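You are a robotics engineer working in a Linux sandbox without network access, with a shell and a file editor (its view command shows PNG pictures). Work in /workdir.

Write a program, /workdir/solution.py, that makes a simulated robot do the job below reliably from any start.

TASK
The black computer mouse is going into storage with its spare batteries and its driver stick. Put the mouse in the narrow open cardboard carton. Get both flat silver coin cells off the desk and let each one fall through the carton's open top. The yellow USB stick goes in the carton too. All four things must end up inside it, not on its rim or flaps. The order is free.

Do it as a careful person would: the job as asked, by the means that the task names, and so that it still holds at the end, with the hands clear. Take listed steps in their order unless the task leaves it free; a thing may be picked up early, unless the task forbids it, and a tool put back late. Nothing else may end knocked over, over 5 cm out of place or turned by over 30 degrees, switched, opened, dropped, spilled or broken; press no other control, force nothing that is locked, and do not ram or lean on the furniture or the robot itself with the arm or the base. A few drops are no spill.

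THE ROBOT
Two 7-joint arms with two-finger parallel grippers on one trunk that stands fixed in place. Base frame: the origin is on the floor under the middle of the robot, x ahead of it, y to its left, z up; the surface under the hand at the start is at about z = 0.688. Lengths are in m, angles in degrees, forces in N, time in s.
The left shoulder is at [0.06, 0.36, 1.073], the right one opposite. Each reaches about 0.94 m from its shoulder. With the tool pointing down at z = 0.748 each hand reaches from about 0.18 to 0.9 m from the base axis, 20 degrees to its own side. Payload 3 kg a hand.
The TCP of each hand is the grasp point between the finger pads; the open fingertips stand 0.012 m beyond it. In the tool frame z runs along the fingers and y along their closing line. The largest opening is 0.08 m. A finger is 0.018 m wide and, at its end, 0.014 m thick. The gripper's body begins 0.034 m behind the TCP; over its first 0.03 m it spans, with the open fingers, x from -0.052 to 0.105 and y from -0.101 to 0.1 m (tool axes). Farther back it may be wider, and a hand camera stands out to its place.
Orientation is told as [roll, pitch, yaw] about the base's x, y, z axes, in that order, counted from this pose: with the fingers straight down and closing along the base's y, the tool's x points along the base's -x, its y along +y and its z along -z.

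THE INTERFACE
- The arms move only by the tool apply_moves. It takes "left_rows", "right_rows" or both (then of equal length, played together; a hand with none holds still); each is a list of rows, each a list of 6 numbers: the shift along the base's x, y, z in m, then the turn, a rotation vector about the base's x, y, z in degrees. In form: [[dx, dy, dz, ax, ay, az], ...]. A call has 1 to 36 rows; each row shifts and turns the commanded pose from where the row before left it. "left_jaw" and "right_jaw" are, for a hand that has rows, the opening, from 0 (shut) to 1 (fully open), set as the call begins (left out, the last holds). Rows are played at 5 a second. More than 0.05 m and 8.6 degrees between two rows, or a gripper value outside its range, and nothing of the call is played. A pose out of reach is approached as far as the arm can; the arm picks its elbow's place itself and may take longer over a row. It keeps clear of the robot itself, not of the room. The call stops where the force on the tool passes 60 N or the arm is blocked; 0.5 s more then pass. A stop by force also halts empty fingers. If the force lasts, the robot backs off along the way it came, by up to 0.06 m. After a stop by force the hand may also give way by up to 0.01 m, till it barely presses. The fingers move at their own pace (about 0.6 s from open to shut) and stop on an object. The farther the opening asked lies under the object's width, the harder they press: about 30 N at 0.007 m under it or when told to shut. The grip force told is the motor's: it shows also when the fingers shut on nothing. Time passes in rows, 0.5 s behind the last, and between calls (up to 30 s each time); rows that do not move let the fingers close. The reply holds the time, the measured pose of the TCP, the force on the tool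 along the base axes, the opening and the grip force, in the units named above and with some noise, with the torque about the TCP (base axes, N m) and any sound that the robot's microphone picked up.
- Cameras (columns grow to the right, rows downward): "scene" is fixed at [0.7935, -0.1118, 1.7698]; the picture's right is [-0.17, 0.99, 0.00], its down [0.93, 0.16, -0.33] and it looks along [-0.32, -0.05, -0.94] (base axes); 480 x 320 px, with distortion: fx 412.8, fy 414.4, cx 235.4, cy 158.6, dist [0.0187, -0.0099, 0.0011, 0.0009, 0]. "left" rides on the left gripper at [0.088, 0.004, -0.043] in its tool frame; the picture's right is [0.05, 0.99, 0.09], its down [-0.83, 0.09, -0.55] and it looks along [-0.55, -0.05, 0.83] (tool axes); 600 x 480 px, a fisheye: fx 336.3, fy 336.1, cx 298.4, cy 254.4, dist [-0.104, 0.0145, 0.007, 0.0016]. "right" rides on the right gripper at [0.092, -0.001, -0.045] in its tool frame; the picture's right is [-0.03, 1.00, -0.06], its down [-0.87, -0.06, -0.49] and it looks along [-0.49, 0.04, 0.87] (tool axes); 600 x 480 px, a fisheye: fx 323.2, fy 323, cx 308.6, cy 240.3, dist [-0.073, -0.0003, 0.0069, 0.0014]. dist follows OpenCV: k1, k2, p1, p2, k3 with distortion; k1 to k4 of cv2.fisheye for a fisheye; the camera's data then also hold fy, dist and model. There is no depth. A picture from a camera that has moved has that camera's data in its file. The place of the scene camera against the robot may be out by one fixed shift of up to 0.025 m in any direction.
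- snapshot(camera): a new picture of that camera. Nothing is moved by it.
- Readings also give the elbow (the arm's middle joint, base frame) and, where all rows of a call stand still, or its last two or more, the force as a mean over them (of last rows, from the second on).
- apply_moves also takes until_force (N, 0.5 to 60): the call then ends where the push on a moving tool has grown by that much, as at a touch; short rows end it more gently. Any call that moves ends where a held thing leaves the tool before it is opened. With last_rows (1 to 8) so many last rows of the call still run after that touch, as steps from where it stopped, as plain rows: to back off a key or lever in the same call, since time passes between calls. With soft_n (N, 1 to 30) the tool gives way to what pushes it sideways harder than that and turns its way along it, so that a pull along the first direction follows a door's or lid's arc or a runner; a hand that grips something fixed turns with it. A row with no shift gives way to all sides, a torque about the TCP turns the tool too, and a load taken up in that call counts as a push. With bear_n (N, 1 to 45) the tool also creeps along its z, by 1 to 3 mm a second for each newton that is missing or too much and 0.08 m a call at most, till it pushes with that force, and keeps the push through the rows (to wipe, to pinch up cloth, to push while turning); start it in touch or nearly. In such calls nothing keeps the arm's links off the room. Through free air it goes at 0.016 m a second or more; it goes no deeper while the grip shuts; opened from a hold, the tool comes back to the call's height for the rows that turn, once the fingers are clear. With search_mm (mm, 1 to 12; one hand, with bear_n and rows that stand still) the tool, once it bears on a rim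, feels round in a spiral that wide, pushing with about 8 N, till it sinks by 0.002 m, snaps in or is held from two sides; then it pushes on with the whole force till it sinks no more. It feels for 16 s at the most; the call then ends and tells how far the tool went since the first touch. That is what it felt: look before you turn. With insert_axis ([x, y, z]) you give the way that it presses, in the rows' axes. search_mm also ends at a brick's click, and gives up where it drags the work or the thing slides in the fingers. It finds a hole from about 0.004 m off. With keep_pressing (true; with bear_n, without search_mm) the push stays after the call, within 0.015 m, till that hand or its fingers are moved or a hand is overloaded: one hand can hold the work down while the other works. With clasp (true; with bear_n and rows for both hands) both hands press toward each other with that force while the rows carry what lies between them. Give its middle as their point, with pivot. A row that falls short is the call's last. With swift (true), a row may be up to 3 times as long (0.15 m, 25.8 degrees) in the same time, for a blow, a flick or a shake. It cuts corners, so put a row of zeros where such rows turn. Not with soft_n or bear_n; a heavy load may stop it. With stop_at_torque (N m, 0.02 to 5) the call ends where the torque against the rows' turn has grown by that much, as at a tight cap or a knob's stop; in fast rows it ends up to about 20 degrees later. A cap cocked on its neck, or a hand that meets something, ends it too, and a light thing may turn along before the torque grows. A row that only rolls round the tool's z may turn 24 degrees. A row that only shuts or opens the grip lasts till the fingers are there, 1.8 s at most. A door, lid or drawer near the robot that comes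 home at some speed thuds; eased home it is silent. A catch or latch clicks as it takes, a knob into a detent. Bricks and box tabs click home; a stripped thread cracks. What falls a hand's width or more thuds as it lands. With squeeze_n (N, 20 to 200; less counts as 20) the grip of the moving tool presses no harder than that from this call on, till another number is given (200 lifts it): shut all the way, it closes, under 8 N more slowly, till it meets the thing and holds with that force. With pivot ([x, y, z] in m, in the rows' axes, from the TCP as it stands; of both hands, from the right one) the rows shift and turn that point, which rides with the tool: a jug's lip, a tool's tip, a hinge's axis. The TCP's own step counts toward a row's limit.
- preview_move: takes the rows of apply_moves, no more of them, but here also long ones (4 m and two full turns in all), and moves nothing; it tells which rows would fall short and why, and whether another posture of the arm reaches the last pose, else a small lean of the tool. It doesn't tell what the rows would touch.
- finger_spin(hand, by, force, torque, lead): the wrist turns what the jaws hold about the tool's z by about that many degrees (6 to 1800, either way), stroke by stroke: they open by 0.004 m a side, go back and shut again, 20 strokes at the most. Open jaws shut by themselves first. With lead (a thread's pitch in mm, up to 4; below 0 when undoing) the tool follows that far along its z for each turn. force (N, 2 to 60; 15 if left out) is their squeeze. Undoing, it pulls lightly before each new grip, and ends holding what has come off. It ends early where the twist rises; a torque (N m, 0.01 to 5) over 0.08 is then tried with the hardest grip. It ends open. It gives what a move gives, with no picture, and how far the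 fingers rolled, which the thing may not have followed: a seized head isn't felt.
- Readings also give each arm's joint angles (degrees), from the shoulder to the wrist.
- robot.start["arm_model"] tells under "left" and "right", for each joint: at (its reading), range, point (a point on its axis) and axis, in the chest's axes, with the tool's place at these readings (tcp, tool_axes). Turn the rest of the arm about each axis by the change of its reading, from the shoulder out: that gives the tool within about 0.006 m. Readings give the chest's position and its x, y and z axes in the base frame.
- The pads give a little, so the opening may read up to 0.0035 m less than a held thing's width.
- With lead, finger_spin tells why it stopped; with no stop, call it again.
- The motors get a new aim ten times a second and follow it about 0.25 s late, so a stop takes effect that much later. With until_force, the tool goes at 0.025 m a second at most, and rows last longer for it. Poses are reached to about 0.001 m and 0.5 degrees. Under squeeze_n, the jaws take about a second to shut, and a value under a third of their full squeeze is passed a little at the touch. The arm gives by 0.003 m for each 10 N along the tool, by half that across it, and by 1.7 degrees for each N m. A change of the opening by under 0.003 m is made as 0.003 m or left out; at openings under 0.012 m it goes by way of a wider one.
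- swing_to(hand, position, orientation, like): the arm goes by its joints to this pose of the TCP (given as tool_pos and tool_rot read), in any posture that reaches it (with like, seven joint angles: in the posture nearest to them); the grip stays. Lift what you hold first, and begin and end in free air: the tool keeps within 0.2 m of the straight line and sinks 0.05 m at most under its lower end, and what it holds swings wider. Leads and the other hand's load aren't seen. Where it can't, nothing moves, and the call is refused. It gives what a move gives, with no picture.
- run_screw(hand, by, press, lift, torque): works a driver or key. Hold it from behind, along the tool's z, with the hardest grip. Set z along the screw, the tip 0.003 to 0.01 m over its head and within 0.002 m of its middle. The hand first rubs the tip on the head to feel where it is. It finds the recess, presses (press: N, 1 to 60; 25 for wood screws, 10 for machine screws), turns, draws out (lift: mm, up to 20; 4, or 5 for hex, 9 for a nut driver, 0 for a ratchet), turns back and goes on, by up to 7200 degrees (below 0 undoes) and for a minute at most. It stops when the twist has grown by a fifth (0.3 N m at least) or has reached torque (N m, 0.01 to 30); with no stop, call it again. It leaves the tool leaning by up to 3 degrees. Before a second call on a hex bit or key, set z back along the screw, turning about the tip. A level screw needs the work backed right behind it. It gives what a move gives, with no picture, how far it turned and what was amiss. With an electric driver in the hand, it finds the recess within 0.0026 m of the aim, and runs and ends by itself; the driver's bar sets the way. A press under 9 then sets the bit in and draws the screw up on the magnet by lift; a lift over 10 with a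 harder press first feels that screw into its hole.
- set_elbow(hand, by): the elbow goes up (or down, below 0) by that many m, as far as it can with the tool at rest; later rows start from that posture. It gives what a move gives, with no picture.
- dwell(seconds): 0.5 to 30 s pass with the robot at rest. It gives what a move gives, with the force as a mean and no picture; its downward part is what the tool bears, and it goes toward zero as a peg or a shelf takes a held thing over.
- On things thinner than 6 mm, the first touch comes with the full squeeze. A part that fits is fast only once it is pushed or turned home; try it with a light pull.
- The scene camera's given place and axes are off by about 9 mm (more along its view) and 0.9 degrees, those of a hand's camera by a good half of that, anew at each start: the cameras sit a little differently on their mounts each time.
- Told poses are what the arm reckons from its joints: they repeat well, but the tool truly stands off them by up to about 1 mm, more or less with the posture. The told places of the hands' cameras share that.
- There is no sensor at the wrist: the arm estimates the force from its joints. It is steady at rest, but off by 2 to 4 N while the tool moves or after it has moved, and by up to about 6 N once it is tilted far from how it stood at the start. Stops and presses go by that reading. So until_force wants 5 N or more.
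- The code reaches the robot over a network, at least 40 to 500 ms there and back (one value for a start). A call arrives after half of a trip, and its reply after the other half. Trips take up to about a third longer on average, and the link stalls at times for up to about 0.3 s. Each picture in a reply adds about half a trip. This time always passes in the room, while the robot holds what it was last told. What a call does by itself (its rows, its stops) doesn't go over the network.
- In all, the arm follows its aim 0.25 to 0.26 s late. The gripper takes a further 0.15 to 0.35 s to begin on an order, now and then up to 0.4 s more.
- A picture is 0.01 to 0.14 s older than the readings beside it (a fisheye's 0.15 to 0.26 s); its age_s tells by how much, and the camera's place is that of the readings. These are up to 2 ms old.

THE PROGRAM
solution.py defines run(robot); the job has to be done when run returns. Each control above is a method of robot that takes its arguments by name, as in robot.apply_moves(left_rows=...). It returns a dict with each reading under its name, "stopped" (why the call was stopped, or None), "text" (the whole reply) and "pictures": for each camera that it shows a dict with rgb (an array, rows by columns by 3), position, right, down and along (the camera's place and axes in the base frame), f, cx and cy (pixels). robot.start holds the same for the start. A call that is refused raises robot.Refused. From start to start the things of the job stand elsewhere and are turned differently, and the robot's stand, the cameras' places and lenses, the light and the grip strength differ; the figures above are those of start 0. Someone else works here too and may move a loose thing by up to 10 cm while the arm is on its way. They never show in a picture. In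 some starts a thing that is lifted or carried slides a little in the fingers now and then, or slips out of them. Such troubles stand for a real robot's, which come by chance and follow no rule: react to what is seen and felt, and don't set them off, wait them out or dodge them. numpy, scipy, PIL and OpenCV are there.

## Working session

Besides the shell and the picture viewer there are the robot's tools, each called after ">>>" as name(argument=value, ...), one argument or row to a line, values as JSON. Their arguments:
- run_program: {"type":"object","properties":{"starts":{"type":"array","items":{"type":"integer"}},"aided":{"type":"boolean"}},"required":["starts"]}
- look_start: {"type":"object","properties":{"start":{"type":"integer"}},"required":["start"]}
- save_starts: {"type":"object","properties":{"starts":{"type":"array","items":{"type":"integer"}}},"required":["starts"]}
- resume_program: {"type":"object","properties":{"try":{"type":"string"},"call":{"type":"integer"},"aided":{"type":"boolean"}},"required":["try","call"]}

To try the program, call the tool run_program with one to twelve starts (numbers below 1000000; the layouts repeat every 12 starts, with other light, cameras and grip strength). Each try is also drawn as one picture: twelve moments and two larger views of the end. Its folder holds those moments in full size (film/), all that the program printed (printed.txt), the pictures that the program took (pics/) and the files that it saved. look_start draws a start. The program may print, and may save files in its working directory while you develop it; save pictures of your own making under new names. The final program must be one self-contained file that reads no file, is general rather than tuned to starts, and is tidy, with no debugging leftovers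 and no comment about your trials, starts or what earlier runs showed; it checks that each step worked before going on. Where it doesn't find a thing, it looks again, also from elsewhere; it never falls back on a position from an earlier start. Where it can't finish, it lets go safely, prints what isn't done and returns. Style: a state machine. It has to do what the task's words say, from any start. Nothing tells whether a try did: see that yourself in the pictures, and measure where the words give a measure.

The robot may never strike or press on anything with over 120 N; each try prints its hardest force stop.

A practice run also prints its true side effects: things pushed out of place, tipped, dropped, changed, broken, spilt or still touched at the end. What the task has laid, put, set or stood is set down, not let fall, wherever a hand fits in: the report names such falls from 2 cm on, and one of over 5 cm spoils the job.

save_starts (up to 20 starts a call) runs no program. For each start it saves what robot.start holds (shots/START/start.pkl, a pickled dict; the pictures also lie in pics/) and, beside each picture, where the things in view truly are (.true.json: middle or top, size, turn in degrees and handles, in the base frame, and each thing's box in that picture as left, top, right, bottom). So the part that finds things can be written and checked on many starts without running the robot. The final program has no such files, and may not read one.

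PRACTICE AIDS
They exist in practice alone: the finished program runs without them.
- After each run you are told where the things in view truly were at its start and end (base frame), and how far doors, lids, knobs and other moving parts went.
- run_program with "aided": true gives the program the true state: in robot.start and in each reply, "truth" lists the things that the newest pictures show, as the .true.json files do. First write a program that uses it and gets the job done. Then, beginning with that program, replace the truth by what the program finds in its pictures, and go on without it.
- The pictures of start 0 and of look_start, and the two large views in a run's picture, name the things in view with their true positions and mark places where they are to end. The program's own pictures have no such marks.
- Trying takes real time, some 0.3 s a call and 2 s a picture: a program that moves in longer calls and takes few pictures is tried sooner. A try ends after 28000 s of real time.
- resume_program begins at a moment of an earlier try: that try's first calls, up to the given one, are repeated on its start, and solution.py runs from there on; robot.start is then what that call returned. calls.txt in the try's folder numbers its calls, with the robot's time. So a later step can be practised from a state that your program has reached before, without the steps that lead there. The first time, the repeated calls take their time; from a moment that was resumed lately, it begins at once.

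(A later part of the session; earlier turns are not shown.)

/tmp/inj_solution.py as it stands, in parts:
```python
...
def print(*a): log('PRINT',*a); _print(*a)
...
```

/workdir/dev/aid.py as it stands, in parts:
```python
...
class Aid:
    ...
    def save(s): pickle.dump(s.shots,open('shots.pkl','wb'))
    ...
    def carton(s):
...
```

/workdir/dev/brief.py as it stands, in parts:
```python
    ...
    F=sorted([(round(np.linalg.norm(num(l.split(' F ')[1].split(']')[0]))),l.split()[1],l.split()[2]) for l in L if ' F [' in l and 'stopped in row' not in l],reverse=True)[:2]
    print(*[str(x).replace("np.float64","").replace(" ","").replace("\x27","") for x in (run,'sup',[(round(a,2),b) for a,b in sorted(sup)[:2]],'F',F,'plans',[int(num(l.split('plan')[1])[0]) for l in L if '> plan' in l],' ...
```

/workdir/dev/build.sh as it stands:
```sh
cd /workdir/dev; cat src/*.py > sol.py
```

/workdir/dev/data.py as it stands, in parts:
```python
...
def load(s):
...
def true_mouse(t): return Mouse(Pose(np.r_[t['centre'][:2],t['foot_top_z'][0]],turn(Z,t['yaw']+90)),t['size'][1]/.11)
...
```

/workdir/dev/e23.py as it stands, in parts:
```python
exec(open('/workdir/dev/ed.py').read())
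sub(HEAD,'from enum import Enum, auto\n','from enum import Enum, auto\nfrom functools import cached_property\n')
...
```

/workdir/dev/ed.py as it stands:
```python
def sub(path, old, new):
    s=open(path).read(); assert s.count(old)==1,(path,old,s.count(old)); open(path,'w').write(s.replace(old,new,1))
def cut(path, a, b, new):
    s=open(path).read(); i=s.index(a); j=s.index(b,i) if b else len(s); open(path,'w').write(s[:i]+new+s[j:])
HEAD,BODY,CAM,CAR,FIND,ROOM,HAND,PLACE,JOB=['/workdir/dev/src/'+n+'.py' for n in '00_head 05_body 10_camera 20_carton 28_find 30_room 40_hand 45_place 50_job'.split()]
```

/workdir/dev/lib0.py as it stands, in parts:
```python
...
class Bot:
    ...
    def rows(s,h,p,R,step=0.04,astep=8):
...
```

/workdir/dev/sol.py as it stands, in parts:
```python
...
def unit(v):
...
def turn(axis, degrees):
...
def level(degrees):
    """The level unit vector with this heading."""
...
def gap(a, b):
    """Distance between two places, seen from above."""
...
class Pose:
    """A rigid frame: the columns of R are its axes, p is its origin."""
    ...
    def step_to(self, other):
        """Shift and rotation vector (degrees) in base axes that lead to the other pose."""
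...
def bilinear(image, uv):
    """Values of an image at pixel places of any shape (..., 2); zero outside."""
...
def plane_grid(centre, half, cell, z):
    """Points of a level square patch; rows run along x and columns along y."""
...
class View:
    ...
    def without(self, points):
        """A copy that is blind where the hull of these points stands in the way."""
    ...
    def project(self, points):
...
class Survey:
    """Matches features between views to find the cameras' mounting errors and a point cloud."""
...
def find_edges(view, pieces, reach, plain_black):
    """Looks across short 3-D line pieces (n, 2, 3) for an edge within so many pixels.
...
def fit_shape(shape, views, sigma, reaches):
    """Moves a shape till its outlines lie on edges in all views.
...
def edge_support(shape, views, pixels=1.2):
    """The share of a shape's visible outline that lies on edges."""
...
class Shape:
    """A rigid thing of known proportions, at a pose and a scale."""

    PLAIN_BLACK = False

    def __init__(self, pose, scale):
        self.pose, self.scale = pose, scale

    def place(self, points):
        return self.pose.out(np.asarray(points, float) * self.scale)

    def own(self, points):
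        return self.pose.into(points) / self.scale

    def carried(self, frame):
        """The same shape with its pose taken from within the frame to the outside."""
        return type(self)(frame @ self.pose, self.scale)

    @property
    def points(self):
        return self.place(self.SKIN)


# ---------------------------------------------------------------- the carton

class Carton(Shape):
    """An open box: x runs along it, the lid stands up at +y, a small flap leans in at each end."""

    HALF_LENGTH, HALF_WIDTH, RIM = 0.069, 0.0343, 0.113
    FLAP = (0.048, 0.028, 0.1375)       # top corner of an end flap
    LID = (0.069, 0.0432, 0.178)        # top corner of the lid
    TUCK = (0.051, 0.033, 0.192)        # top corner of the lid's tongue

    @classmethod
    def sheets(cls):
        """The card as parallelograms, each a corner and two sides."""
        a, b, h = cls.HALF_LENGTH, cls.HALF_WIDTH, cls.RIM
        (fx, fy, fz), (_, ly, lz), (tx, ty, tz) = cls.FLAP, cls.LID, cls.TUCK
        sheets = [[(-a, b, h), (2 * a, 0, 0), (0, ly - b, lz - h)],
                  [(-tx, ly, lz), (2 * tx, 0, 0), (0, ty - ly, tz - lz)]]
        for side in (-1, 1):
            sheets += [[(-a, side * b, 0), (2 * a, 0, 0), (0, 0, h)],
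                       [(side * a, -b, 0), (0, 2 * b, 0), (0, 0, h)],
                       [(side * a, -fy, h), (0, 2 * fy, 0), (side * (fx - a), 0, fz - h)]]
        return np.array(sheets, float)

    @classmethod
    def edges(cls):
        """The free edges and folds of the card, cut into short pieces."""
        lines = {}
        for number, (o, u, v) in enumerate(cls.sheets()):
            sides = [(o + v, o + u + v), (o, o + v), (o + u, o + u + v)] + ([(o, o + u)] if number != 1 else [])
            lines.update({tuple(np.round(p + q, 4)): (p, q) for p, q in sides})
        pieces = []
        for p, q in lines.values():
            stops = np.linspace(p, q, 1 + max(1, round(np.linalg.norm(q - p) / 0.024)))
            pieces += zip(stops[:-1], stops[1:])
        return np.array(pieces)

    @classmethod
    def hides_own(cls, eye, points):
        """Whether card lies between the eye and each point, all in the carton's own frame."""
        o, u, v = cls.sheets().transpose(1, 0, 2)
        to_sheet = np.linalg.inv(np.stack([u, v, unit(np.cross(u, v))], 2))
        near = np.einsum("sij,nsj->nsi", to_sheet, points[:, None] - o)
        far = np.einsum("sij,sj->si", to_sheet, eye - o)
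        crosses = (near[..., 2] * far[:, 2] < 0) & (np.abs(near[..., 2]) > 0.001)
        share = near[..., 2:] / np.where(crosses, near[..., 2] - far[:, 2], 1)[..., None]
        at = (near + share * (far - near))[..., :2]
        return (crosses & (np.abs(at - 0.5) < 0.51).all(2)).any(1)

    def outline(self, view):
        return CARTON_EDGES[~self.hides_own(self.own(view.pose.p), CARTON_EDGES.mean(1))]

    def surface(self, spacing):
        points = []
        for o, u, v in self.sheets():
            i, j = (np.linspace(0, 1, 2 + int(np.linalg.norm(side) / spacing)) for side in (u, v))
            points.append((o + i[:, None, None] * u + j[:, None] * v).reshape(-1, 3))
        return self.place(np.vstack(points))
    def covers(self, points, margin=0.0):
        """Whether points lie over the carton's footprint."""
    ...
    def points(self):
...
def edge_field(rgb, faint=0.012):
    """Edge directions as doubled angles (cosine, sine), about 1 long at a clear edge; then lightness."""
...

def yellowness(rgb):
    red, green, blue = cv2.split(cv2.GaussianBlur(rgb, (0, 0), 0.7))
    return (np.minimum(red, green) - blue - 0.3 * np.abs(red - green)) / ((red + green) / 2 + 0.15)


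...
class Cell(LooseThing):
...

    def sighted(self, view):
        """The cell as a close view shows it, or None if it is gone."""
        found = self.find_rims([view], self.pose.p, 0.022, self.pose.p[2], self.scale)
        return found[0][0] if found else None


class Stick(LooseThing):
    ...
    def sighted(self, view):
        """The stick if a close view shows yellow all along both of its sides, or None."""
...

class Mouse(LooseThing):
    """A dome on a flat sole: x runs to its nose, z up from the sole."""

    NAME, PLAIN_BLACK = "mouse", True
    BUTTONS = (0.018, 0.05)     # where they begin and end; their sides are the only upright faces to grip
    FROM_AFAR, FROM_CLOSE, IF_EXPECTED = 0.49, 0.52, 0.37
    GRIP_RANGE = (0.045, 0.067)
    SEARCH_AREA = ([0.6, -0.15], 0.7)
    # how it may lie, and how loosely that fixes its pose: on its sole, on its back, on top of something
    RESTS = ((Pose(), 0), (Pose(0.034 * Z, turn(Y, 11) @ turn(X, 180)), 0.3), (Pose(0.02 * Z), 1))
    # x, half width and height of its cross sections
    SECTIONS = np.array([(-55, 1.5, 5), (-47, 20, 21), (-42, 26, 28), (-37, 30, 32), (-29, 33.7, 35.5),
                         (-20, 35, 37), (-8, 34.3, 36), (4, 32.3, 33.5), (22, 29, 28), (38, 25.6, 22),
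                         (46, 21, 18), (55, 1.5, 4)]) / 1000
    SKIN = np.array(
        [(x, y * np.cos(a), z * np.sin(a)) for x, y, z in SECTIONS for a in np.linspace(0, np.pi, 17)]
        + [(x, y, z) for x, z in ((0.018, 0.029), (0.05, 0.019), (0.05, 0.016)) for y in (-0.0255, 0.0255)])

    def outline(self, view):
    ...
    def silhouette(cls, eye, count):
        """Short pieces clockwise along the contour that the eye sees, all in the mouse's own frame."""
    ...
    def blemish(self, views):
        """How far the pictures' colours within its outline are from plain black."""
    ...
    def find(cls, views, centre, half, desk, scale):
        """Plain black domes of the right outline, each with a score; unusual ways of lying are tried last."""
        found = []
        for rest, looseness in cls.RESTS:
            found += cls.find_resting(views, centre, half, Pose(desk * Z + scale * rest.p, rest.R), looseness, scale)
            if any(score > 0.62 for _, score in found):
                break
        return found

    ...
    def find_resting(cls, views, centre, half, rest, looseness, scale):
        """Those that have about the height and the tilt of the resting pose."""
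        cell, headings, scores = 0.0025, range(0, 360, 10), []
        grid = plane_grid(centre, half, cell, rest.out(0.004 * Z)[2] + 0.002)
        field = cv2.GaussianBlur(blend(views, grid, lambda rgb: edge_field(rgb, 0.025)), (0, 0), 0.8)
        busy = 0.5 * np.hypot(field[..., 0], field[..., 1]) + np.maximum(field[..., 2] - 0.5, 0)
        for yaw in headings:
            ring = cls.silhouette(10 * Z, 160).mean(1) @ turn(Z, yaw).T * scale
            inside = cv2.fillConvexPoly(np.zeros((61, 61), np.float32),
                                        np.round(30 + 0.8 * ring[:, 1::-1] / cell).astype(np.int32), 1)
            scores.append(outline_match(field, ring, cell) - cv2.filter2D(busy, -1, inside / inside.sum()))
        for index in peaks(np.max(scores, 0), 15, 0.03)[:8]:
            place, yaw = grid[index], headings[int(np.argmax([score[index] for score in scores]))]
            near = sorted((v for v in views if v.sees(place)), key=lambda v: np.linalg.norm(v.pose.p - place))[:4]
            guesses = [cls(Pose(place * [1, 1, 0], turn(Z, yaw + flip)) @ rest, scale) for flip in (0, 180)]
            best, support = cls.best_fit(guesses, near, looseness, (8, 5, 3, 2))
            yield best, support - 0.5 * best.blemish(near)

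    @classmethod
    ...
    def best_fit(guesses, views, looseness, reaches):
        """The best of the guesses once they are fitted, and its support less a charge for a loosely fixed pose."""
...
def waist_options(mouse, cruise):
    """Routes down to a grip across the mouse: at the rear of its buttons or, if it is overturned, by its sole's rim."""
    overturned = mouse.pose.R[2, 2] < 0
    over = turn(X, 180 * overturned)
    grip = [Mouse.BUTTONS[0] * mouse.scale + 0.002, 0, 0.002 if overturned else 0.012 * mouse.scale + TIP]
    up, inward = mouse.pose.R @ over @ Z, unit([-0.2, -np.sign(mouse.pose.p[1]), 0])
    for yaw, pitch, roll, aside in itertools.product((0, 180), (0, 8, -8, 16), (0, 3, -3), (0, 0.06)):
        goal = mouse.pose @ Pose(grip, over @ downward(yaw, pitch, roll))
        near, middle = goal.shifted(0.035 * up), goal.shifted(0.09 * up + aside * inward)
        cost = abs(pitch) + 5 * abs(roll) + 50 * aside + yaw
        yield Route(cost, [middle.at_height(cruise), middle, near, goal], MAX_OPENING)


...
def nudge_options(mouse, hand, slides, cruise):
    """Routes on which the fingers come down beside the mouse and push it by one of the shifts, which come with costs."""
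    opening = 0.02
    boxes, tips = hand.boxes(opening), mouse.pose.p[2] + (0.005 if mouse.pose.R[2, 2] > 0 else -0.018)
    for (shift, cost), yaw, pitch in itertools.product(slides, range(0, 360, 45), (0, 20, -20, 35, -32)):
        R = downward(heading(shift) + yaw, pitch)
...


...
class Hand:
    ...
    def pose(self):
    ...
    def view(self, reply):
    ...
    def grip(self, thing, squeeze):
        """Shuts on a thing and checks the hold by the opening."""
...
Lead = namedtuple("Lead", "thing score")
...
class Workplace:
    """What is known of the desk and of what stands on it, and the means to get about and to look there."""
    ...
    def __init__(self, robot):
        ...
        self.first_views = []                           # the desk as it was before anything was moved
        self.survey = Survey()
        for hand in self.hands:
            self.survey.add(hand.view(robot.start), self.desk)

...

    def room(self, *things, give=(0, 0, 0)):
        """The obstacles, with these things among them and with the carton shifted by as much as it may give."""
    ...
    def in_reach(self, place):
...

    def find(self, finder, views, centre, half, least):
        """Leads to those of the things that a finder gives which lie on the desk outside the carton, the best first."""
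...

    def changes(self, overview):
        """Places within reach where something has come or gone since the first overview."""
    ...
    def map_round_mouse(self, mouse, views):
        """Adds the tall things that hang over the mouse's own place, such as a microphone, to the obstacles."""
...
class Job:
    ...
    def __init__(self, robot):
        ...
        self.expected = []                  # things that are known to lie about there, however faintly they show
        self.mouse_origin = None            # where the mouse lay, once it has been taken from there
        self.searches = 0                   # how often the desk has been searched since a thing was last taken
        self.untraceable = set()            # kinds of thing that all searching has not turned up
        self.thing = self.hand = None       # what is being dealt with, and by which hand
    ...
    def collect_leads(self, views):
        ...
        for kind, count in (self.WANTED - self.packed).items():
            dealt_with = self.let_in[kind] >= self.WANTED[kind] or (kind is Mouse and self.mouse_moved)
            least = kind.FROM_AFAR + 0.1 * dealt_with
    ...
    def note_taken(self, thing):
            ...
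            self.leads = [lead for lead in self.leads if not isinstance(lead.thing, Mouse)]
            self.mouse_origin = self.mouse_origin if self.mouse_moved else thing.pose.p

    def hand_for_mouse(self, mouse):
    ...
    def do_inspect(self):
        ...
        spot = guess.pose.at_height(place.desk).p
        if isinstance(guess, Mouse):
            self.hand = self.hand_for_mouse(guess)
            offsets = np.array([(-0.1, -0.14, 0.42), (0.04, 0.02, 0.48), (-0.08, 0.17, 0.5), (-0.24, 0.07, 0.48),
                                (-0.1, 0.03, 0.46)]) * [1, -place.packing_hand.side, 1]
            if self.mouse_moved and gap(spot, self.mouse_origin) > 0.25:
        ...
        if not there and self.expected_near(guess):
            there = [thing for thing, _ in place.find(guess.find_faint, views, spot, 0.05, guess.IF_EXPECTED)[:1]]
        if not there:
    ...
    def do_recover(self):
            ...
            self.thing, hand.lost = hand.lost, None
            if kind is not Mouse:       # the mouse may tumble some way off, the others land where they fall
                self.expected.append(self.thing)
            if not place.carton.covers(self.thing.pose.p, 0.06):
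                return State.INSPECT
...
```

View /tmp/a.png

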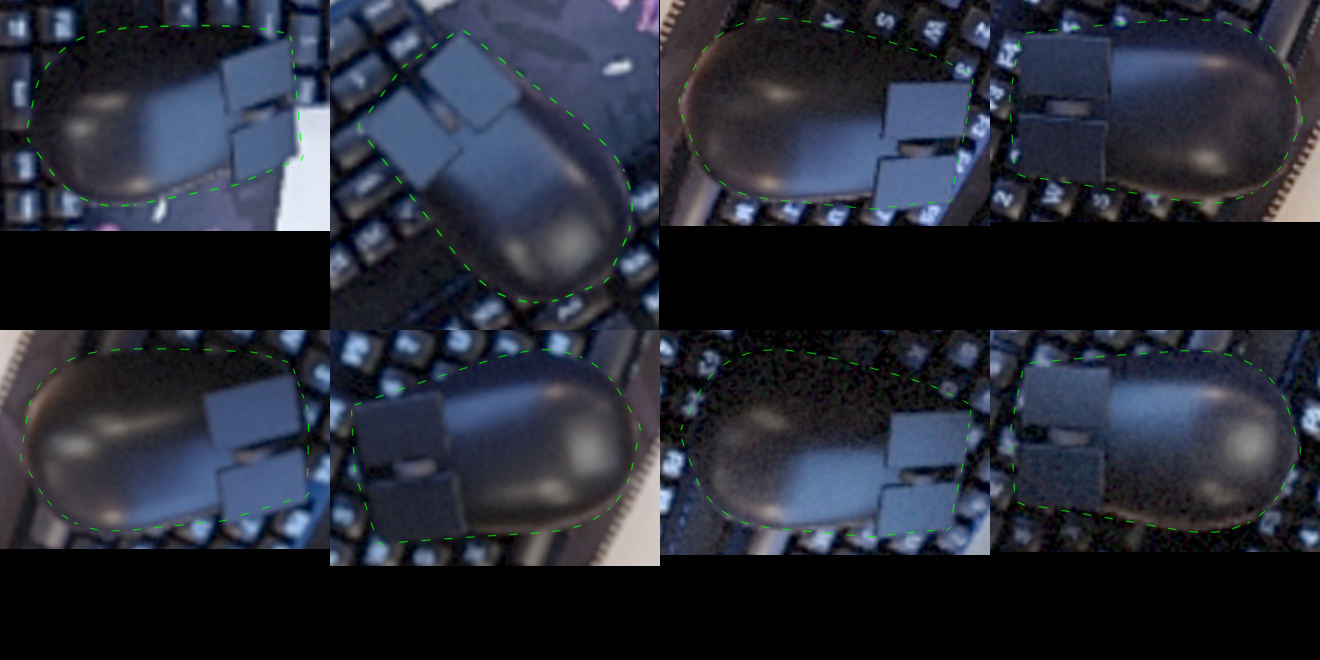

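```bash
cd /workdir/dev && cat > t19.py <<'EOF'
from data import *
from multiprocessing import Pool
cv2.setNumThreads(1)
C=[c for c in pickle.load(open('cache/mcases.pkl','rb')) if c['t']['centre'][2]>c['desk']]
def truth(c):
    t=c['t']; s=c['scale']
    if t['tilt']<90: m=true_mouse(t); m.scale=s; return m
    R=turn(Z,t['yaw']-90)@Mouse.RESTS[1][0].R; return Mouse(Pose(np.array(t['centre'])-R@[0,0,.0185*s],R),s)
def bpieces(yi=.003,yo=.0255,z0=.029,z1=.019,x0=.018,x1=.05):
    out=[]
    for s in(-1,1):
        q=np.array([(x0,s*yi,z0),(x0,s*yo,z0),(x1,s*yo,z1),(x1,s*yi,z1)])
        for a,b in zip(q,np.roll(q,-1,0)): out+=[(a,(a+b)/2),((a+b)/2,b)]
    return np.array(out)
if __name__=='__main__':
  # calibrate the button corners on upright cases
  U=[(truth(c),c['views']+c['close']) for c in C if c['t']['tilt']<90]
  def res(x,T):
      P=bpieces(*x).mean(1); return np.concatenate([s*(lambda m:m/np.sqrt(1+m*m))(((v.project(m.place(P))-uv)*n).sum(1)) for m,v,(uv,n,o,s) in T])
  x=np.array([.003,.0255,.029,.019,.018,.05])
  for r in (3,2,2):
      T=[(m,v,find_edges(v,m.place(bpieces(*x)),r,False)) for m,V in U for v in V]
      x=least_squares(res,x,args=(T,),x_scale=.001).x; print(x, np.round(np.mean([t[2][3]*(abs(t[2][2])<1.5) for t in T],0),2))
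EOF
python3 t19.py
```

```text
[0.0033 0.0249 0.0292 0.0201 0.0183 0.0496] [0.64 0.6  0.68 0.64 0.66 0.65 0.49 0.57 0.64 0.6  0.57 0.58 0.6  0.56 0.5  0.48]
[0.0034 0.0248 0.0292 0.0207 0.0184 0.0494] [0.69 0.67 0.71 0.72 0.72 0.67 0.57 0.63 0.72 0.69 0.64 0.66 0.63 0.6  0.59 0.53]
[0.0034 0.0248 0.0291 0.0208 0.0184 0.0494] [0.69 0.7  0.7  0.72 0.73 0.69 0.56 0.63 0.72 0.69 0.63 0.65 0.65 0.61 0.61 0.53]
```

```bash
cd /workdir/dev && cat > t20.py <<'EOF'
from t19 import *
BP=bpieces(.0034,.0248,.0291,.0208,.0184,.0494)
class Buttons(Shape):
    def outline(self,view): return BP if self.own(view.pose.p)[2]>.05 else BP[:0]
RESTS=list(Mouse.RESTS[:2])+[(Pose(.029*Z),.3),(Pose(.029*Z)@Mouse.RESTS[1][0],.5)]
def grain(view):
    g=np.sqrt((view.lifted/view.white).mean(2)+.03).astype(np.float32)
    d=np.abs(cv2.GaussianBlur(g,(0,0),.8)-cv2.GaussianBlur(g,(0,0),1.6))
    return cv2.GaussianBlur(np.minimum(d/.02,1),(0,0),1.5)*view.valid
def sweep(views,centre,half,desk,scale,wb=1.5,wg=1.0):
    shifts=plane_grid((0,0),half,.003,0).reshape(-1,3)
    fields=[cv2.GaussianBlur(edge_field(v.lifted/v.white,.008)[...,:2],(0,0),.8)*v.valid[...,None] for v in views]
    grains=[grain(v) for v in views]
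    for k,(rest,loose) in enumerate(RESTS):
        rated=[]
        for yaw in range(0,360,10):
            m,score=Mouse(Pose([*centre[:2],desk]+scale*rest.p,turn(Z,yaw)@rest.R),scale),0
            for v,f,g in zip(views,fields,grains):
                o=m.outline(v); b=Buttons(m.pose,scale).outline(v); pieces=m.place(np.vstack([o,b])); w=np.r_[np.ones(len(o)),np.full(len(b),wb)]
                u,vv=unit(np.diff(v.project(pieces),axis=1)[:,0]).T
                e=bilinear(f,v.project(pieces.mean(1)+shifts[:,None]))
                ring=o.mean(1)[::2]; ring=ring[ring[:,0]<.018]; c=ring.mean(0); inner=m.place(np.vstack([c+.85*(ring-c),c+.5*(ring[::2]-c)]))
                score=score+(e*np.c_[u*u-vv*vv,-2*u*vv]*w[:,None]).sum((1,2))/w.sum()-wg*bilinear(g,v.project(inner+shifts[:,None])).mean(1)
            rated.append((score.max()/len(views),m.carried(Pose(shifts[score.argmax()]))))
        rated.sort(key=lambda p:-p[0])
        sigma=[0.008,0.008,0.0005+0.008*loose,*[0.002+0.15*loose]*2,0.15,0.01]
        for s,m in rated[:3]:
            f=fit_shape(m,views,sigma,(3,2)); yield k,s,m,f,edge_support(f,views),edge_support(Buttons(f.pose,f.scale),views),f.blemish(views)
def job(i):
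    c=C[i]; T=truth(c); r=np.random.default_rng(i); rows=[]; t=time.process_time()
    for neg in (0,1):
        ctr=T.pose.p+(r.uniform(-.025,.025,3) if not neg else r.uniform(.11,.2)*level(r.uniform(0,360)))
        for k,s,m,f,sup,bs,bl in sweep(c['views'],ctr,.04,c['desk'],c['scale']):
            e=lambda m:(gap(m.place([0,0,.0185]),T.place([0,0,.0185]))*1e3,(m.pose.p[2]-T.pose.p[2])*1e3,np.linalg.norm(m.pose.step_to(T.pose)[3:]))
            rows.append((i,neg,k,s,sup,bs,bl,*e(m),*e(f)))
    return rows,time.process_time()-t
if __name__=='__main__':
    with Pool(2) as p: R=p.map(job,range(len(C)))
    A=np.array([r for x,_ in R for r in x]); np.save('cache/t20.npy',A); print('t',np.mean([t for _,t in R]))
    for i,c in enumerate(C):
        a=A[A[:,0]==i]; ok=(a[:,10]<6)&(abs(a[:,11])<7)&(a[:,12]<14); f=lambda b:' '.join('%.2f'%x for x in b[b[:,3].argmax(),3:7])+' r%d'%b[b[:,3].argmax(),2] if len(b) else '-'
        print(c['name'],'T',f(a[ok]),np.round(a[ok][0,7:]).astype(int) if ok.any() else '','| F',f(a[~ok&(a[:,1]==0)]),'| N',f(a[~ok&(a[:,1]==1)]))
EOF
time python3 t20.py
```

```text
t 8.086020901171427
19_28#293 T 0.36 0.65 0.00 0.09 r1 [1 1 2 1 3 3] | F 0.18 0.39 0.00 0.11 r3 | N -0.06 0.25 0.48 0.15 r0
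20_27#330 T 0.40 0.71 0.00 0.10 r1 [2 2 2 1 4 3] | F 0.11 0.40 0.00 0.11 r3 | N 0.07 0.37 0.42 0.10 r0
20_27#418 T 0.18 0.58 0.00 0.13 r1 [ 4  2  7  3 -2  2] | F 0.11 0.34 0.00 0.14 r1 | N 0.04 0.29 0.00 0.10 r1
20_28#313 T 0.37 0.65 0.00 0.09 r1 [1 1 4 2 4 3] | F 0.08 0.34 0.39 0.11 r0 | N 0.16 0.36 0.00 0.18 r1
20_28#395 T 0.42 0.71 0.00 0.09 r1 [2 1 0 0 1 2] | F 0.08 0.26 0.35 0.09 r0 | N 0.07 0.32 0.00 0.10 r1
20_29#358 T 0.39 0.65 0.00 0.05 r1 [1 1 4 1 3 3] | F 0.12 0.27 0.39 0.06 r0 | N 0.17 0.35 0.00 0.23 r1
20_29#439 T 0.35 0.70 0.00 0.04 r1 [2 1 3 0 1 1] | F 0.15 0.41 0.42 0.04 r0 | N 0.26 0.78 0.00 1.00 r1
20_7#490 T -  | F 0.10 0.38 0.00 0.11 r1 | N 0.19 0.31 0.00 0.36 r1
22_27#359 T 0.11 0.53 0.60 0.17 r0 [1 0 0 1 0 1] | F 0.09 0.27 0.00 0.18 r1 | N 0.10 0.32 0.00 0.35 r1
22_27#471 T 0.11 0.55 0.69 0.17 r0 [4 0 1 2 0 0] | F 0.06 0.33 0.00 0.18 r1 | N -0.09 0.39 0.49 0.38 r0
22_28#336 T 0.14 0.52 0.70 0.14 r0 [ 1 -1  3  1 -1  0] | F 0.08 0.38 0.00 0.15 r1 | N 0.11 0.24 0.00 0.11 r1
22_7#357 T 0.28 0.77 0.00 0.07 r1 [4 2 3 1 3 2] | F 0.07 0.53 0.25 0.09 r2 | N -0.23 0.36 0.00 0.42 r1
24_27#292 T 0.08 0.54 0.66 0.17 r0 [1 0 2 0 0 1] | F 0.09 0.38 0.00 0.17 r1 | N 0.11 0.38 0.00 0.41 r1
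24_27#407 T 0.16 0.51 0.72 0.16 r0 [3 0 1 2 0 1] | F 0.05 0.35 0.00 0.16 r1 | N 0.13 0.36 0.00 0.37 r1
24_28#406 T 0.15 0.52 0.64 0.14 r0 [ 3  0  1  1 -1  0] | F 0.08 0.23 0.41 0.12 r0 | N 0.06 0.36 0.48 0.11 r0
24_28#541 T 0.43 0.69 0.00 0.11 r1 [1 1 0 1 4 3] | F 0.07 0.29 0.39 0.13 r0 | N 0.09 0.37 0.00 0.10 r1
24_7#459 T 0.03 0.47 0.48 0.13 r0 [1 1 2 1 1 0] | F 0.07 0.32 0.00 0.13 r1 | N 0.05 0.32 0.00 0.10 r1
24_7#595 T 0.08 0.44 0.50 0.13 r0 [4 1 3 1 1 0] | F 0.07 0.27 0.00 0.14 r1 | N 0.13 0.33 0.00 0.38 r1
26_48#248 T 0.15 0.62 0.84 0.09 r0 [ 2 -1  5  1 -1  1] | F 0.11 0.31 0.00 0.11 r1 | N 0.11 0.32 0.00 0.05 r1
26_48#280 T 0.20 0.64 0.84 0.10 r0 [ 2 -1  1  1 -1  0] | F 0.13 0.39 0.00 0.10 r1 | N 0.10 0.44 0.32 0.08 r0
26_48#330 T 0.17 0.63 0.83 0.09 r0 [ 2 -1  2  1 -1  0] | F 0.17 0.33 0.00 0.11 r1 | N -0.02 0.36 0.00 0.17 r1
26_48#374 T -0.02 0.49 0.74 0.09 r2 [ 2 -1  1  3  0  2] | F 0.02 0.36 0.00 0.19 r1 | N -0.30 0.40 0.00 0.37 r1
26_48#449 T -0.00 0.47 0.77 0.09 r2 [ 2 -1  1  2 -1  1] | F 0.02 0.35 0.00 0.19 r1 | N -0.05 0.40 0.46 0.26 r0
26_52#221 T 0.18 0.58 0.72 0.11 r0 [ 2 -1  0  2 -2  1] | F 0.12 0.28 0.00 0.10 r1 | N 0.03 0.30 0.00 0.09 r1
26_52#251 T 0.16 0.59 0.68 0.10 r0 [ 4 -1  2  2 -2  0] | F 0.11 0.31 0.00 0.12 r1 | N 0.03 0.25 0.34 0.06 r0
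26_52#301 T 0.15 0.73 0.75 0.11 r0 [ 1 -1  2  1 -1  1] | F 0.15 0.26 0.00 0.16 r1 | N 0.20 0.72 0.00 1.00 r1
26_52#341 T 0.09 0.54 0.75 0.12 r2 [3 1 3 3 1 3] | F 0.10 0.38 0.00 0.20 r1 | N -0.22 0.31 0.00 0.46 r3
26_53#228 T 0.19 0.58 0.66 0.08 r0 [ 1 -1  1  3 -1  0] | F 0.17 0.36 0.00 0.10 r1 | N 0.06 0.29 0.00 0.05 r1
26_53#259 T 0.18 0.51 0.54 0.09 r0 [ 3 -1  1  3 -1  0] | F 0.16 0.25 0.00 0.10 r1 | N 0.22 0.68 0.00 1.00 r1
26_53#306 T 0.21 0.53 0.66 0.08 r0 [ 2 -1  0  2 -1  0] | F 0.16 0.34 0.00 0.09 r1 | N 0.20 0.66 0.00 1.00 r1
26_53#348 T 0.01 0.47 0.62 0.09 r2 [3 1 5 0 0 2] | F 0.09 0.29 0.00 0.13 r1 | N -0.15 0.37 0.00 0.33 r1
26_58#220 T 0.15 0.64 0.84 0.13 r0 [4 0 4 2 0 0] | F 0.06 0.38 0.00 0.14 r1 | N -0.08 0.42 0.45 0.30 r0
26_58#251 T 0.09 0.58 0.78 0.14 r0 [3 0 1 2 0 0] | F 0.06 0.31 0.00 0.16 r1 | N 0.07 0.46 0.50 0.11 r0
26_58#291 T -0.06 0.51 0.59 0.12 r2 [3 0 8 2 0 3] | F 0.06 0.39 0.00 0.12 r1 | N -0.21 0.31 0.58 0.30 r0
26_58#366 T -0.04 0.56 0.74 0.13 r2 [2 0 2 1 0 1] | F 0.05 0.39 0.00 0.12 r1 | N -0.13 0.30 0.00 0.26 r3
real	2m43.563s
user	4m40.738s
sys	0m3.169s
```

```bash
cd /workdir/dev && cat > t21.py <<'EOF'
from t19 import *
A=np.load('cache/t20.npy'); ok=(A[:,10]<6)&(abs(A[:,11])<7)&(A[:,12]<14); up=A[:,2]%2==0
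for wb,b0,wl,pen in ((0,0,.5,0),(.4,.4,.5,0),(.4,.35,.8,.03),(.6,.35,.8,.03),(.3,.2,.8,.04)):
    S=A[:,4]+wb*(A[:,5]-b0)*up-wl*A[:,6]-pen*(A[:,2]>1)
    T=np.array([S[(A[:,0]==i)&ok].max(initial=0) for i in range(len(C))]); F=np.array([S[(A[:,0]==i)&~ok&(A[:,1]==0)].max() for i in range(len(C))]); N=np.array([S[(A[:,0]==i)&~ok&(A[:,1]==1)].max() for i in range(len(C))])
    print((wb,b0,wl,pen),'T',np.round(np.sort(T)[:7],2),'T-F',np.round(np.sort(T-F)[:4],2),'N',np.round(np.sort(N)[::-1][:7],2))
EOF
python3 t21.py; python3 - <<'EOF'
exec(open('/workdir/dev/ed.py').read())
sub('/workdir/dev/t20.py','''g=np.sqrt((view.lifted/view.white).mean(2)+.03).astype(np.float32)''','''g=np.sqrt((view.rgb/view.white).mean(2)+.05).astype(np.float32)''')
sub('/workdir/dev/t20.py','np.minimum(d/.02,1)','d**2/(d**2+.015**2)')
sub('/workdir/dev/t20.py','wg=1.0','wg=0.7')
EOF
python3 t20.py | grep "T -\|_7#"; python3 t21.py
```

```text
(0, 0, 0.5, 0) T [0.   0.37 0.4  0.42 0.43 0.43 0.44] T-F [-0.33  0.1   0.1   0.1 ] N [0.45 0.42 0.4  0.37 0.37 0.35 0.34]
(0.4, 0.4, 0.5, 0) T [0.   0.41 0.43 0.52 0.52 0.52 0.53] T-F [-0.33  0.12  0.13  0.14] N [0.46 0.41 0.37 0.36 0.36 0.34 0.34]
(0.4, 0.35, 0.8, 0.03) T [0.   0.39 0.41 0.48 0.48 0.5  0.52] T-F [-0.3   0.14  0.14  0.14] N [0.45 0.36 0.36 0.33 0.32 0.32 0.32]
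(0.6, 0.35, 0.8, 0.03) T [0.   0.42 0.44 0.48 0.54 0.55 0.55] T-F [-0.31  0.14  0.15  0.15] N [0.48 0.37 0.36 0.35 0.34 0.33 0.33]
(0.3, 0.2, 0.8, 0.04) T [0.   0.42 0.44 0.48 0.49 0.52 0.53] T-F [-0.31  0.11  0.11  0.12] N [0.48 0.41 0.4  0.37 0.36 0.35 0.35]
20_7#490 T 0.28 0.43 0.55 0.11 r0 [3 1 6 1 1 0] | F 0.30 0.35 0.00 0.11 r1 | N 0.26 0.31 0.00 0.36 r1
22_7#357 T 0.43 0.77 0.00 0.07 r1 [4 2 3 1 3 2] | F 0.21 0.53 0.25 0.09 r2 | N 0.02 0.35 0.00 0.43 r1
24_7#459 T 0.27 0.47 0.48 0.13 r0 [1 1 2 1 1 0] | F 0.25 0.31 0.00 0.14 r1 | N 0.15 0.33 0.00 0.10 r1
24_7#595 T 0.31 0.44 0.50 0.13 r0 [1 1 3 1 1 0] | F 0.25 0.27 0.00 0.14 r1 | N 0.20 0.34 0.00 0.29 r1
(0, 0, 0.5, 0) T [0.38 0.38 0.4  0.42 0.43 0.43 0.44] T-F [0.05 0.06 0.06 0.1 ] N [0.45 0.42 0.41 0.37 0.37 0.35 0.35]
(0.4, 0.4, 0.5, 0) T [0.42 0.43 0.44 0.52 0.52 0.53 0.54] T-F [0.11 0.12 0.13 0.15] N [0.45 0.41 0.41 0.37 0.36 0.34 0.34]
(0.4, 0.35, 0.8, 0.03) T [0.4  0.41 0.42 0.48 0.48 0.5  0.52] T-F [0.1  0.13 0.14 0.14] N [0.44 0.41 0.36 0.34 0.33 0.33 0.32]
(0.6, 0.35, 0.8, 0.03) T [0.43 0.44 0.46 0.48 0.54 0.55 0.57] T-F [0.07 0.15 0.16 0.16] N [0.47 0.41 0.37 0.35 0.34 0.34 0.33]
(0.3, 0.2, 0.8, 0.04) T [0.43 0.44 0.45 0.48 0.49 0.52 0.53] T-F [0.07 0.11 0.12 0.13] N [0.47 0.45 0.4  0.38 0.37 0.37 0.35]
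```

```bash
cd /workdir/dev && cat > /tmp/e5.py <<'EOF'
exec(open('/workdir/dev/ed.py').read())
sub(FIND,'''def yellowness(''','''def fine_detail(rgb):
    """From 0 to 1: whether there is a fine pattern, such as print."""
    grey = np.sqrt(rgb.mean(2, dtype=np.float32) + 0.05)
    detail = (cv2.GaussianBlur(grey, (0, 0), 0.8) - cv2.GaussianBlur(grey, (0, 0), 1.6)) ** 2
    return cv2.GaussianBlur(detail / (detail + 0.015 ** 2), (0, 0), 1.5)


def yellowness(''')
sub(FIND,'''class Mouse(LooseThing):''','''class Buttons(Shape):
    """The tops of the mouse's two buttons, in the mouse's frame. Their sides are the only upright faces to grip."""

    REAR, FRONT = 0.018, 0.05
    CORNERS = np.array([(REAR, 0.0034, 0.029), (REAR, 0.025, 0.029), (FRONT, 0.025, 0.0205), (FRONT, 0.0034, 0.0205)])

    def outline(self, view):
        stops = np.linspace(self.CORNERS, np.roll(self.CORNERS, -1, 0), 3)
        pieces = np.stack([stops[:-1], stops[1:]], 2).reshape(-1, 2, 3)
        return np.vstack([pieces, pieces * [1, -1, 1]]) if self.own(view.pose.p)[2] > 0.05 else pieces[:0]


class Mouse(LooseThing):''')
sub(FIND,'''    BUTTONS = (0.018, 0.05)     # where they begin and end; their sides are the only upright faces to grip
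''','')
sub(ROOM,'Mouse.BUTTONS[0]','Buttons.REAR')
sub(FIND,'0.49, 0.52, 0.37','0.49, 0.52, 0.38')
sub(FIND,'''    # how it may lie, and how loosely that fixes its pose: on its sole, on its back, on top of something
    RESTS = ((Pose(), 0), (Pose(0.034 * Z, turn(Y, 11) @ turn(X, 180)), 0.3), (Pose(0.02 * Z), 1))
''','''    # how it may lie, and how loosely that fixes its pose: on its sole or on its back
    RESTS = ((Pose(), 0), (Pose(0.034 * Z, turn(Y, 11) @ turn(X, 180)), 0.3))
    KEYBOARD = 0.029            # how much higher it lies if it has fallen on the keys
''')
sub(FIND,'''each with a score; unusual ways of lying are tried last."""''','''each with a score; overturned ones are tried last."""''')
sub(FIND,'''            best, support = cls.best_fit(guesses, near, looseness, (8, 5, 3, 2))
            yield best, support - 0.5 * best.blemish(near)
''','''            fits = [guess.settled(near, looseness, (8, 5, 3, 2)) for guess in guesses]
            best = max(fits, key=lambda fit: edge_support(fit, near))
            yield best, edge_support(best, near) - 0.5 * best.blemish(near) - 0.04 * looseness
''')
cut(FIND,'''    @classmethod
    def find_faint(cls, views, centre, half, desk, scale):
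        """Tries every''','    def sighted(self, view):\n        """The mouse','''    @classmethod
    def find_faint(cls, views, centre, half, desk, scale):
        """Tries every way of lying in a small square, for a mouse whose outline is partly lost against black."""
        shifts = plane_grid((0, 0), half, 0.003, 0).reshape(-1, 3)
        maps = [np.dstack([cv2.GaussianBlur(edge_field(view.lifted / view.white, 0.008)[..., :2], (0, 0), 0.8),
                           fine_detail(view.rgb / view.white)]) * view.valid[..., None] for view in views]
        for (rest, looseness), raised in itertools.product(cls.RESTS, (False, True)):
            place, rated = [*centre[:2], desk] + scale * (rest.p + raised * cls.KEYBOARD * Z), []
            for yaw in range(0, 360, 10):
                mouse = cls(Pose(place, turn(Z, yaw) @ rest.R), scale)
                score = sum(mouse.match(view, features, shifts) for view, features in zip(views, maps))
                rated.append((score.max(), mouse.carried(Pose(shifts[score.argmax()]))))
            for _, mouse in sorted(rated, key=lambda pair: -pair[0])[:3]:
                mouse = mouse.settled(views, looseness + 0.25 * raised, (3, 2))
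                yield mouse, mouse.likeness(views) - 0.03 * raised

    def match(self, view, features, shifts):
        """For each shift: how well a picture's edges follow its lines, less the fine detail on its back."""
        ring, buttons = self.outline(view), Buttons(self.pose, self.scale).outline(view)
        pieces = self.place(np.vstack([ring, buttons]))
        u, v = unit(np.diff(view.project(pieces), axis=1)[:, 0]).T
        edges = bilinear(features, view.project(pieces.mean(1) + shifts[:, None]))
        along = edges[..., 0] * (u * u - v * v) - edges[..., 1] * 2 * u * v
        back = ring[ring[:, 0, 0] < Buttons.REAR].mean(1)
        back = back.mean(0) + np.vstack([0.85 * (back[::2] - back.mean(0)), 0.5 * (back[::4] - back.mean(0))])
        detail = bilinear(features, view.project(self.place(back) + shifts[:, None]))[..., 2]
        return np.average(along, 1, [1] * len(ring) + [1.5] * len(buttons)) - 0.7 * detail.mean(1)

    def settled(self, views, looseness, reaches):
        """Fitted to the pictures. Its height and its tilt may change the more, the looser they are."""
        return fit_shape(self, views, [0.008, 0.008, 0.0005 + 0.008 * looseness, *[0.002 + 0.15 * looseness] * 2,
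                                       0.15, 0.01], reaches)

    def likeness(self, views):
        """How well its outline, its buttons and its plain black show in the pictures."""
        buttons = 0 if self.overturned else edge_support(Buttons(self.pose, self.scale), views) - 0.35
        return edge_support(self, views) + 0.4 * buttons - 0.8 * self.blemish(views)

''')
sub(FIND,'''    def outline(self, view):
        return self.silhouette(''','''    @property
    def overturned(self):
        return self.pose.R[2, 2] < 0

    def outline(self, view):
        return self.silhouette(''')
sub(ROOM,'''    overturned = mouse.pose.R[2, 2] < 0
    over = turn(X, 180 * overturned)''','''    over = turn(X, 180 * mouse.overturned)''')
sub(ROOM,'0.002 if overturned else','0.002 if mouse.overturned else')
sub(ROOM,'(0.005 if mouse.pose.R[2, 2] > 0 else -0.018)','(-0.018 if mouse.overturned else 0.005)')
cut(PLACE,'    def find(self, finder','    def changes','''    def has_room_for(self, thing):
        """Whether nothing else stands where the thing is supposed to lie."""
        there = self.clutter[np.linalg.norm((self.clutter - thing.pose.p)[:, :2], axis=1) < 0.02]
        return (there[:, 2] > thing.points[:, 2].min() + 0.012).sum() <= 3

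    def find(self, finder, views, centre, half, least):
        """Leads to those of the things that a finder gives which lie on the desk outside the carton, the best first."""
        views = [view.without(self.carton.screen) for view in views]
        leads = []
        for thing, score in finder(views, centre, half, self.desk, self.carton.scale) if views else []:
            possible = self.has_room_for(thing) or (isinstance(thing, Mouse) and not self.mouse_moved)
            if score > least and possible and self.in_reach(thing.pose.p) and not self.carton.covers(thing.pose.p):
                leads.append(Lead(thing, score))
        return sorted(leads, key=lambda lead: -lead.score)

''')
sub(PLACE,'''        self.survey = Survey()
''','''        self.mouse_origin = None                        # where the mouse lay, once it has been taken from there
        self.survey = Survey()
''')
sub(PLACE,'''    def room(self''','''    @property
    def mouse_moved(self):
        return self.mouse_origin is not None

    def room(self''')
sub(JOB,'''        self.mouse_origin = None            # where the mouse lay, once it has been taken from there
''','')
sub(JOB,'''    @property
    def mouse_moved(self):
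        return self.mouse_origin is not None

''','')
sub(JOB,'''            self.mouse_origin = self.mouse_origin if self.mouse_moved else thing.pose.p
''','''            if not self.place.mouse_moved:
                self.place.mouse_origin = thing.pose.p
''')
sub(JOB,'(kind is Mouse and self.mouse_moved)','(kind is Mouse and self.place.mouse_moved)')
sub(JOB,'''        if isinstance(guess, Mouse):
            if not self.mouse_moved:
                place.map_round_mouse(self.thing, views)
''','''        if isinstance(guess, Mouse) and not place.mouse_moved:
            place.map_round_mouse(self.thing, views)
''')
s=open(JOB).read().replace('self.mouse_moved','place.mouse_moved').replace('self.mouse_origin','place.mouse_origin'); open(JOB,'w').write(s)
sub(JOB,'''            if kind is not Mouse:       # the mouse may tumble some way off, the others land where they fall
                self.expected.append(self.thing)
''','''            self.expected.append(self.thing)
''')
sub(JOB,'views, spot, 0.05, guess.IF_EXPECTED','views, spot, 0.06, guess.IF_EXPECTED')
EOF
python3 /tmp/e5.py; sh build.sh; cat > t22.py <<'EOF'
from t19 import *
def job(i):
    c=C[i]; T=truth(c); r=np.random.default_rng(i+50); t=time.process_time(); out=[]
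    class W: clutter=c['clutter']
    for neg in (0,1):
        ctr=T.pose.p+(r.uniform(-.05,.05,3) if not neg else r.uniform(.1,.18)*level(r.uniform(0,360)))
        f=[(s,m) for m,s in Mouse.find_faint(c['views'],ctr,.06,c['desk'],c['scale']) if Workplace.has_room_for(W,m)]
        s,m=max(f,key=lambda x:x[0]); out.append((round(float(s),2),round(gap(m.pose.p,T.pose.p)*1e3),round(np.linalg.norm(m.pose.step_to(T.pose)[3:]))))
        if not neg: cl=[(round(edge_support(x,[v]),2),round(x.likeness([v]),2)) for v in c['close'] for x in [m.sighted(v) or m]]
    return f"{c['name']} {out} {cl} {time.process_time()-t:.0f}s".replace('np.float64','').replace(', ',',')
with Pool(2) as p: print(' | '.join(p.map(job,range(len(C)))))
EOF
python3 t22.py
```

```text
19_28#293 [(0.57,0,3),(0.26,124,174)] [] 17s | 20_27#330 [(0.64,2,2),(0.23,114,180)] [] 17s | 20_27#418 [(0.48,2,1),(0.36,141,171)] [] 17s | 20_28#313 [(0.59,1,3),(0.22,170,156)] [] 17s | 20_28#395 [(0.65,1,3),(0.01,122,148)] [] 17s | 20_29#358 [(0.63,1,3),(0.36,98,171)] [] 17s | 20_29#439 [(0.66,1,1),(0.3,148,176)] [] 17s | 20_7#490 [(0.43,1,0),(0.09,152,104)] [] 17s | 22_27#359 [(0.5,1,1),(0.22,50,8)] [] 18s | 22_27#471 [(0.54,2,0),(0.27,190,178)] [(np.float32(0.6),np.float32(0.59)),(np.float32(0.61),np.float32(0.55))] 17s | 22_28#336 [(0.54,1,0),(0.17,175,178)] [] 18s | 22_7#357 [(0.73,2,3),(0.27,140,171)] [] 18s | 24_27#292 [(0.52,0,1),(0.34,177,92)] [] 19s | 24_27#407 [(0.53,2,1),(0.37,184,100)] [(np.float32(0.58),np.float32(0.47))] 17s | 24_28#406 [(0.54,2,0),(0.24,140,89)] [] 17s | 24_28#541 [(0.61,1,3),(0.22,91,177)] [] 18s | 24_7#459 [(0.41,1,1),(0.34,106,4)] [] 17s | 24_7#595 [(0.39,1,2),(0.31,134,16)] [] 18s | 26_48#248 [(0.74,1,1),(0.31,96,35)] [] 17s | 26_48#280 [(0.75,1,0),(0.23,151,171)] [] 17s | 26_48#330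 [(0.74,2,0),(0.14,120,176)] [(np.float32(0.73),np.float32(0.83)),(np.float32(0.65),np.float32(0.73))] 18s | 26_48#374 [(0.54,2,2),(0.16,214,169)] [] 17s | 26_48#449 [(0.12,116,174),(0.11,123,171)] [(np.float32(0.33),np.float32(-0.07))] 16s | 26_52#221 [(0.65,2,1),(0.35,134,94)] [] 18s | 26_52#251 [(0.64,2,0),(0.39,174,0)] [] 17s | 26_52#301 [(0.79,1,1),(0.27,238,151)] [(np.float32(0.62),np.float32(0.71))] 16s | 26_52#341 [(0.57,3,3),(0.12,177,99)] [] 17s | 26_53#228 [(0.64,3,0),(0.36,122,103)] [] 17s | 26_53#259 [(0.52,3,1),(-0.0,135,179)] [] 17s | 26_53#306 [(0.59,2,0),(0.24,141,173)] [(np.float32(0.55),np.float32(0.61))] 16s | 26_53#348 [(0.45,3,1),(0.15,109,45)] [] 16s | 26_58#220 [(0.73,2,0),(0.34,140,139)] [] 16s | 26_58#251 [(0.65,2,0),(0.3,218,44)] [(np.float32(0.64),np.float32(0.65))] 16s | 26_58#291 [(0.52,1,0),(0.29,168,162)] [] 17s | 26_58#366 [(0.57,1,1),(0.3,180,24)] [(np.float32(0.63),np.float32(0.61)),(np.float32(0.68),np.float32(0.63))] 16s
```

```bash
cd /workdir/dev && cat > /tmp/v.py <<'EOF'
import sys; sys.path.insert(0,'/workdir/dev')
from t19 import *
i=[k for k,c in enumerate(C) if c['name']=='26_48#449'][0]; c=C[i]; T=truth(c); r=np.random.default_rng(i+50)
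class W: clutter=c['clutter']
ctr=T.pose.p+r.uniform(-.05,.05,3); print('off',ctr-T.pose.p)
for m,s in Mouse.find_faint(c['views'],ctr,.06,c['desk'],c['scale']): print(round(float(s),2),np.round(m.pose.step_to(T.pose)*[1e3,1e3,1e3,1,1,1]),Workplace.has_room_for(W,m))
EOF
python3 /tmp/v.py; ls t1[0-5].py; grep -l changed_places *.py
```

```text
off [ 0.0338 -0.0493 -0.0269]
0.08 [-99.  75.  30.   0.   0. -87.] True
0.07 [-97.  62.  30.   0.  -0. -81.] True
-0.04 [-94. 100.  30.   0.   0. 126.] True
-0.05 [-89.  63.   2.   1.   0. -88.] True
-0.05 [-91.  64.   0.   1.  -0. -96.] True
-0.06 [-92.  68.   1.  -1.  -0. 121.] True
0.11 [ -92.   61.   -2. -111. -131.   13.] True
0.08 [ -92.   68.   -2.  131. -111.  -10.] True
0.12 [ -91.   71.   -2. -115. -130.   14.] True
-0.01 [ -81.   69.  -31.  132. -111.  -10.] True
0.01 [ -85.   63.  -27. -109. -137.   12.] True
-0.01 [ -83.   78.  -31.  125. -115.   -8.] True
t10.py
t11.py
t12.py
t13.py
t14.py
t15.py
e23.py
sol.py
```

```bash
cd /workdir/dev && cat > /tmp/e6.py <<'EOF'
exec(open('/workdir/dev/ed.py').read())
sub(FIND,'''        maps = [np.dstack([cv2.GaussianBlur(edge_field(view.lifted / view.white, 0.008)[..., :2], (0, 0), 0.8),
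                           fine_detail(view.rgb / view.white)]) * view.valid[..., None] for view in views]
''','''        maps = []
        for view in views:
            edges = cv2.GaussianBlur(edge_field(view.lifted / view.white, 0.008)[..., :2], (0, 0), 0.8)
            marks = np.maximum(fine_detail(view.rgb / view.white), (view.rgb / view.white).min(2))
            maps.append(np.dstack([edges, marks]) * view.valid[..., None])
''')
sub(FIND,'less the fine detail on its back.','less the fine or pale marks on its back.')
sub(FIND,'''        detail = bilinear(features''','''        marks = bilinear(features''')
sub(FIND,'0.7 * detail.mean(1)','0.7 * marks.mean(1)')
EOF
python3 /tmp/e6.py; sh build.sh; sed -i 's/ {cl} / /; s/return f"{c\[.name.\]} {out}.*/return c["name"],out/; s/^with Pool.*/with Pool(2) as p: R=p.map(job,range(len(C)))\nprint(sorted((o[0],n) for n,o in R)[:6],max(o[0][1:] for n,o in R)); print(sorted((o[1],n) for n,o in R)[-5:])/' t22.py; timeout 560 python3 t22.py
```

```text
[((0.39, 1, 2), '24_7#595'), ((0.41, 1, 1), '24_7#459'), ((0.43, 1, 0), '20_7#490'), ((0.45, 3, 1), '26_53#348'), ((0.48, 2, 1), '20_27#418'), ((0.5, 1, 1), '22_27#359')] (3, 3)
[((0.36, 98, 171), '20_29#358'), ((0.36, 137, 128), '26_58#220'), ((0.36, 141, 171), '20_27#418'), ((0.37, 184, 100), '24_27#407'), ((0.39, 174, 0), '26_52#251')]
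```

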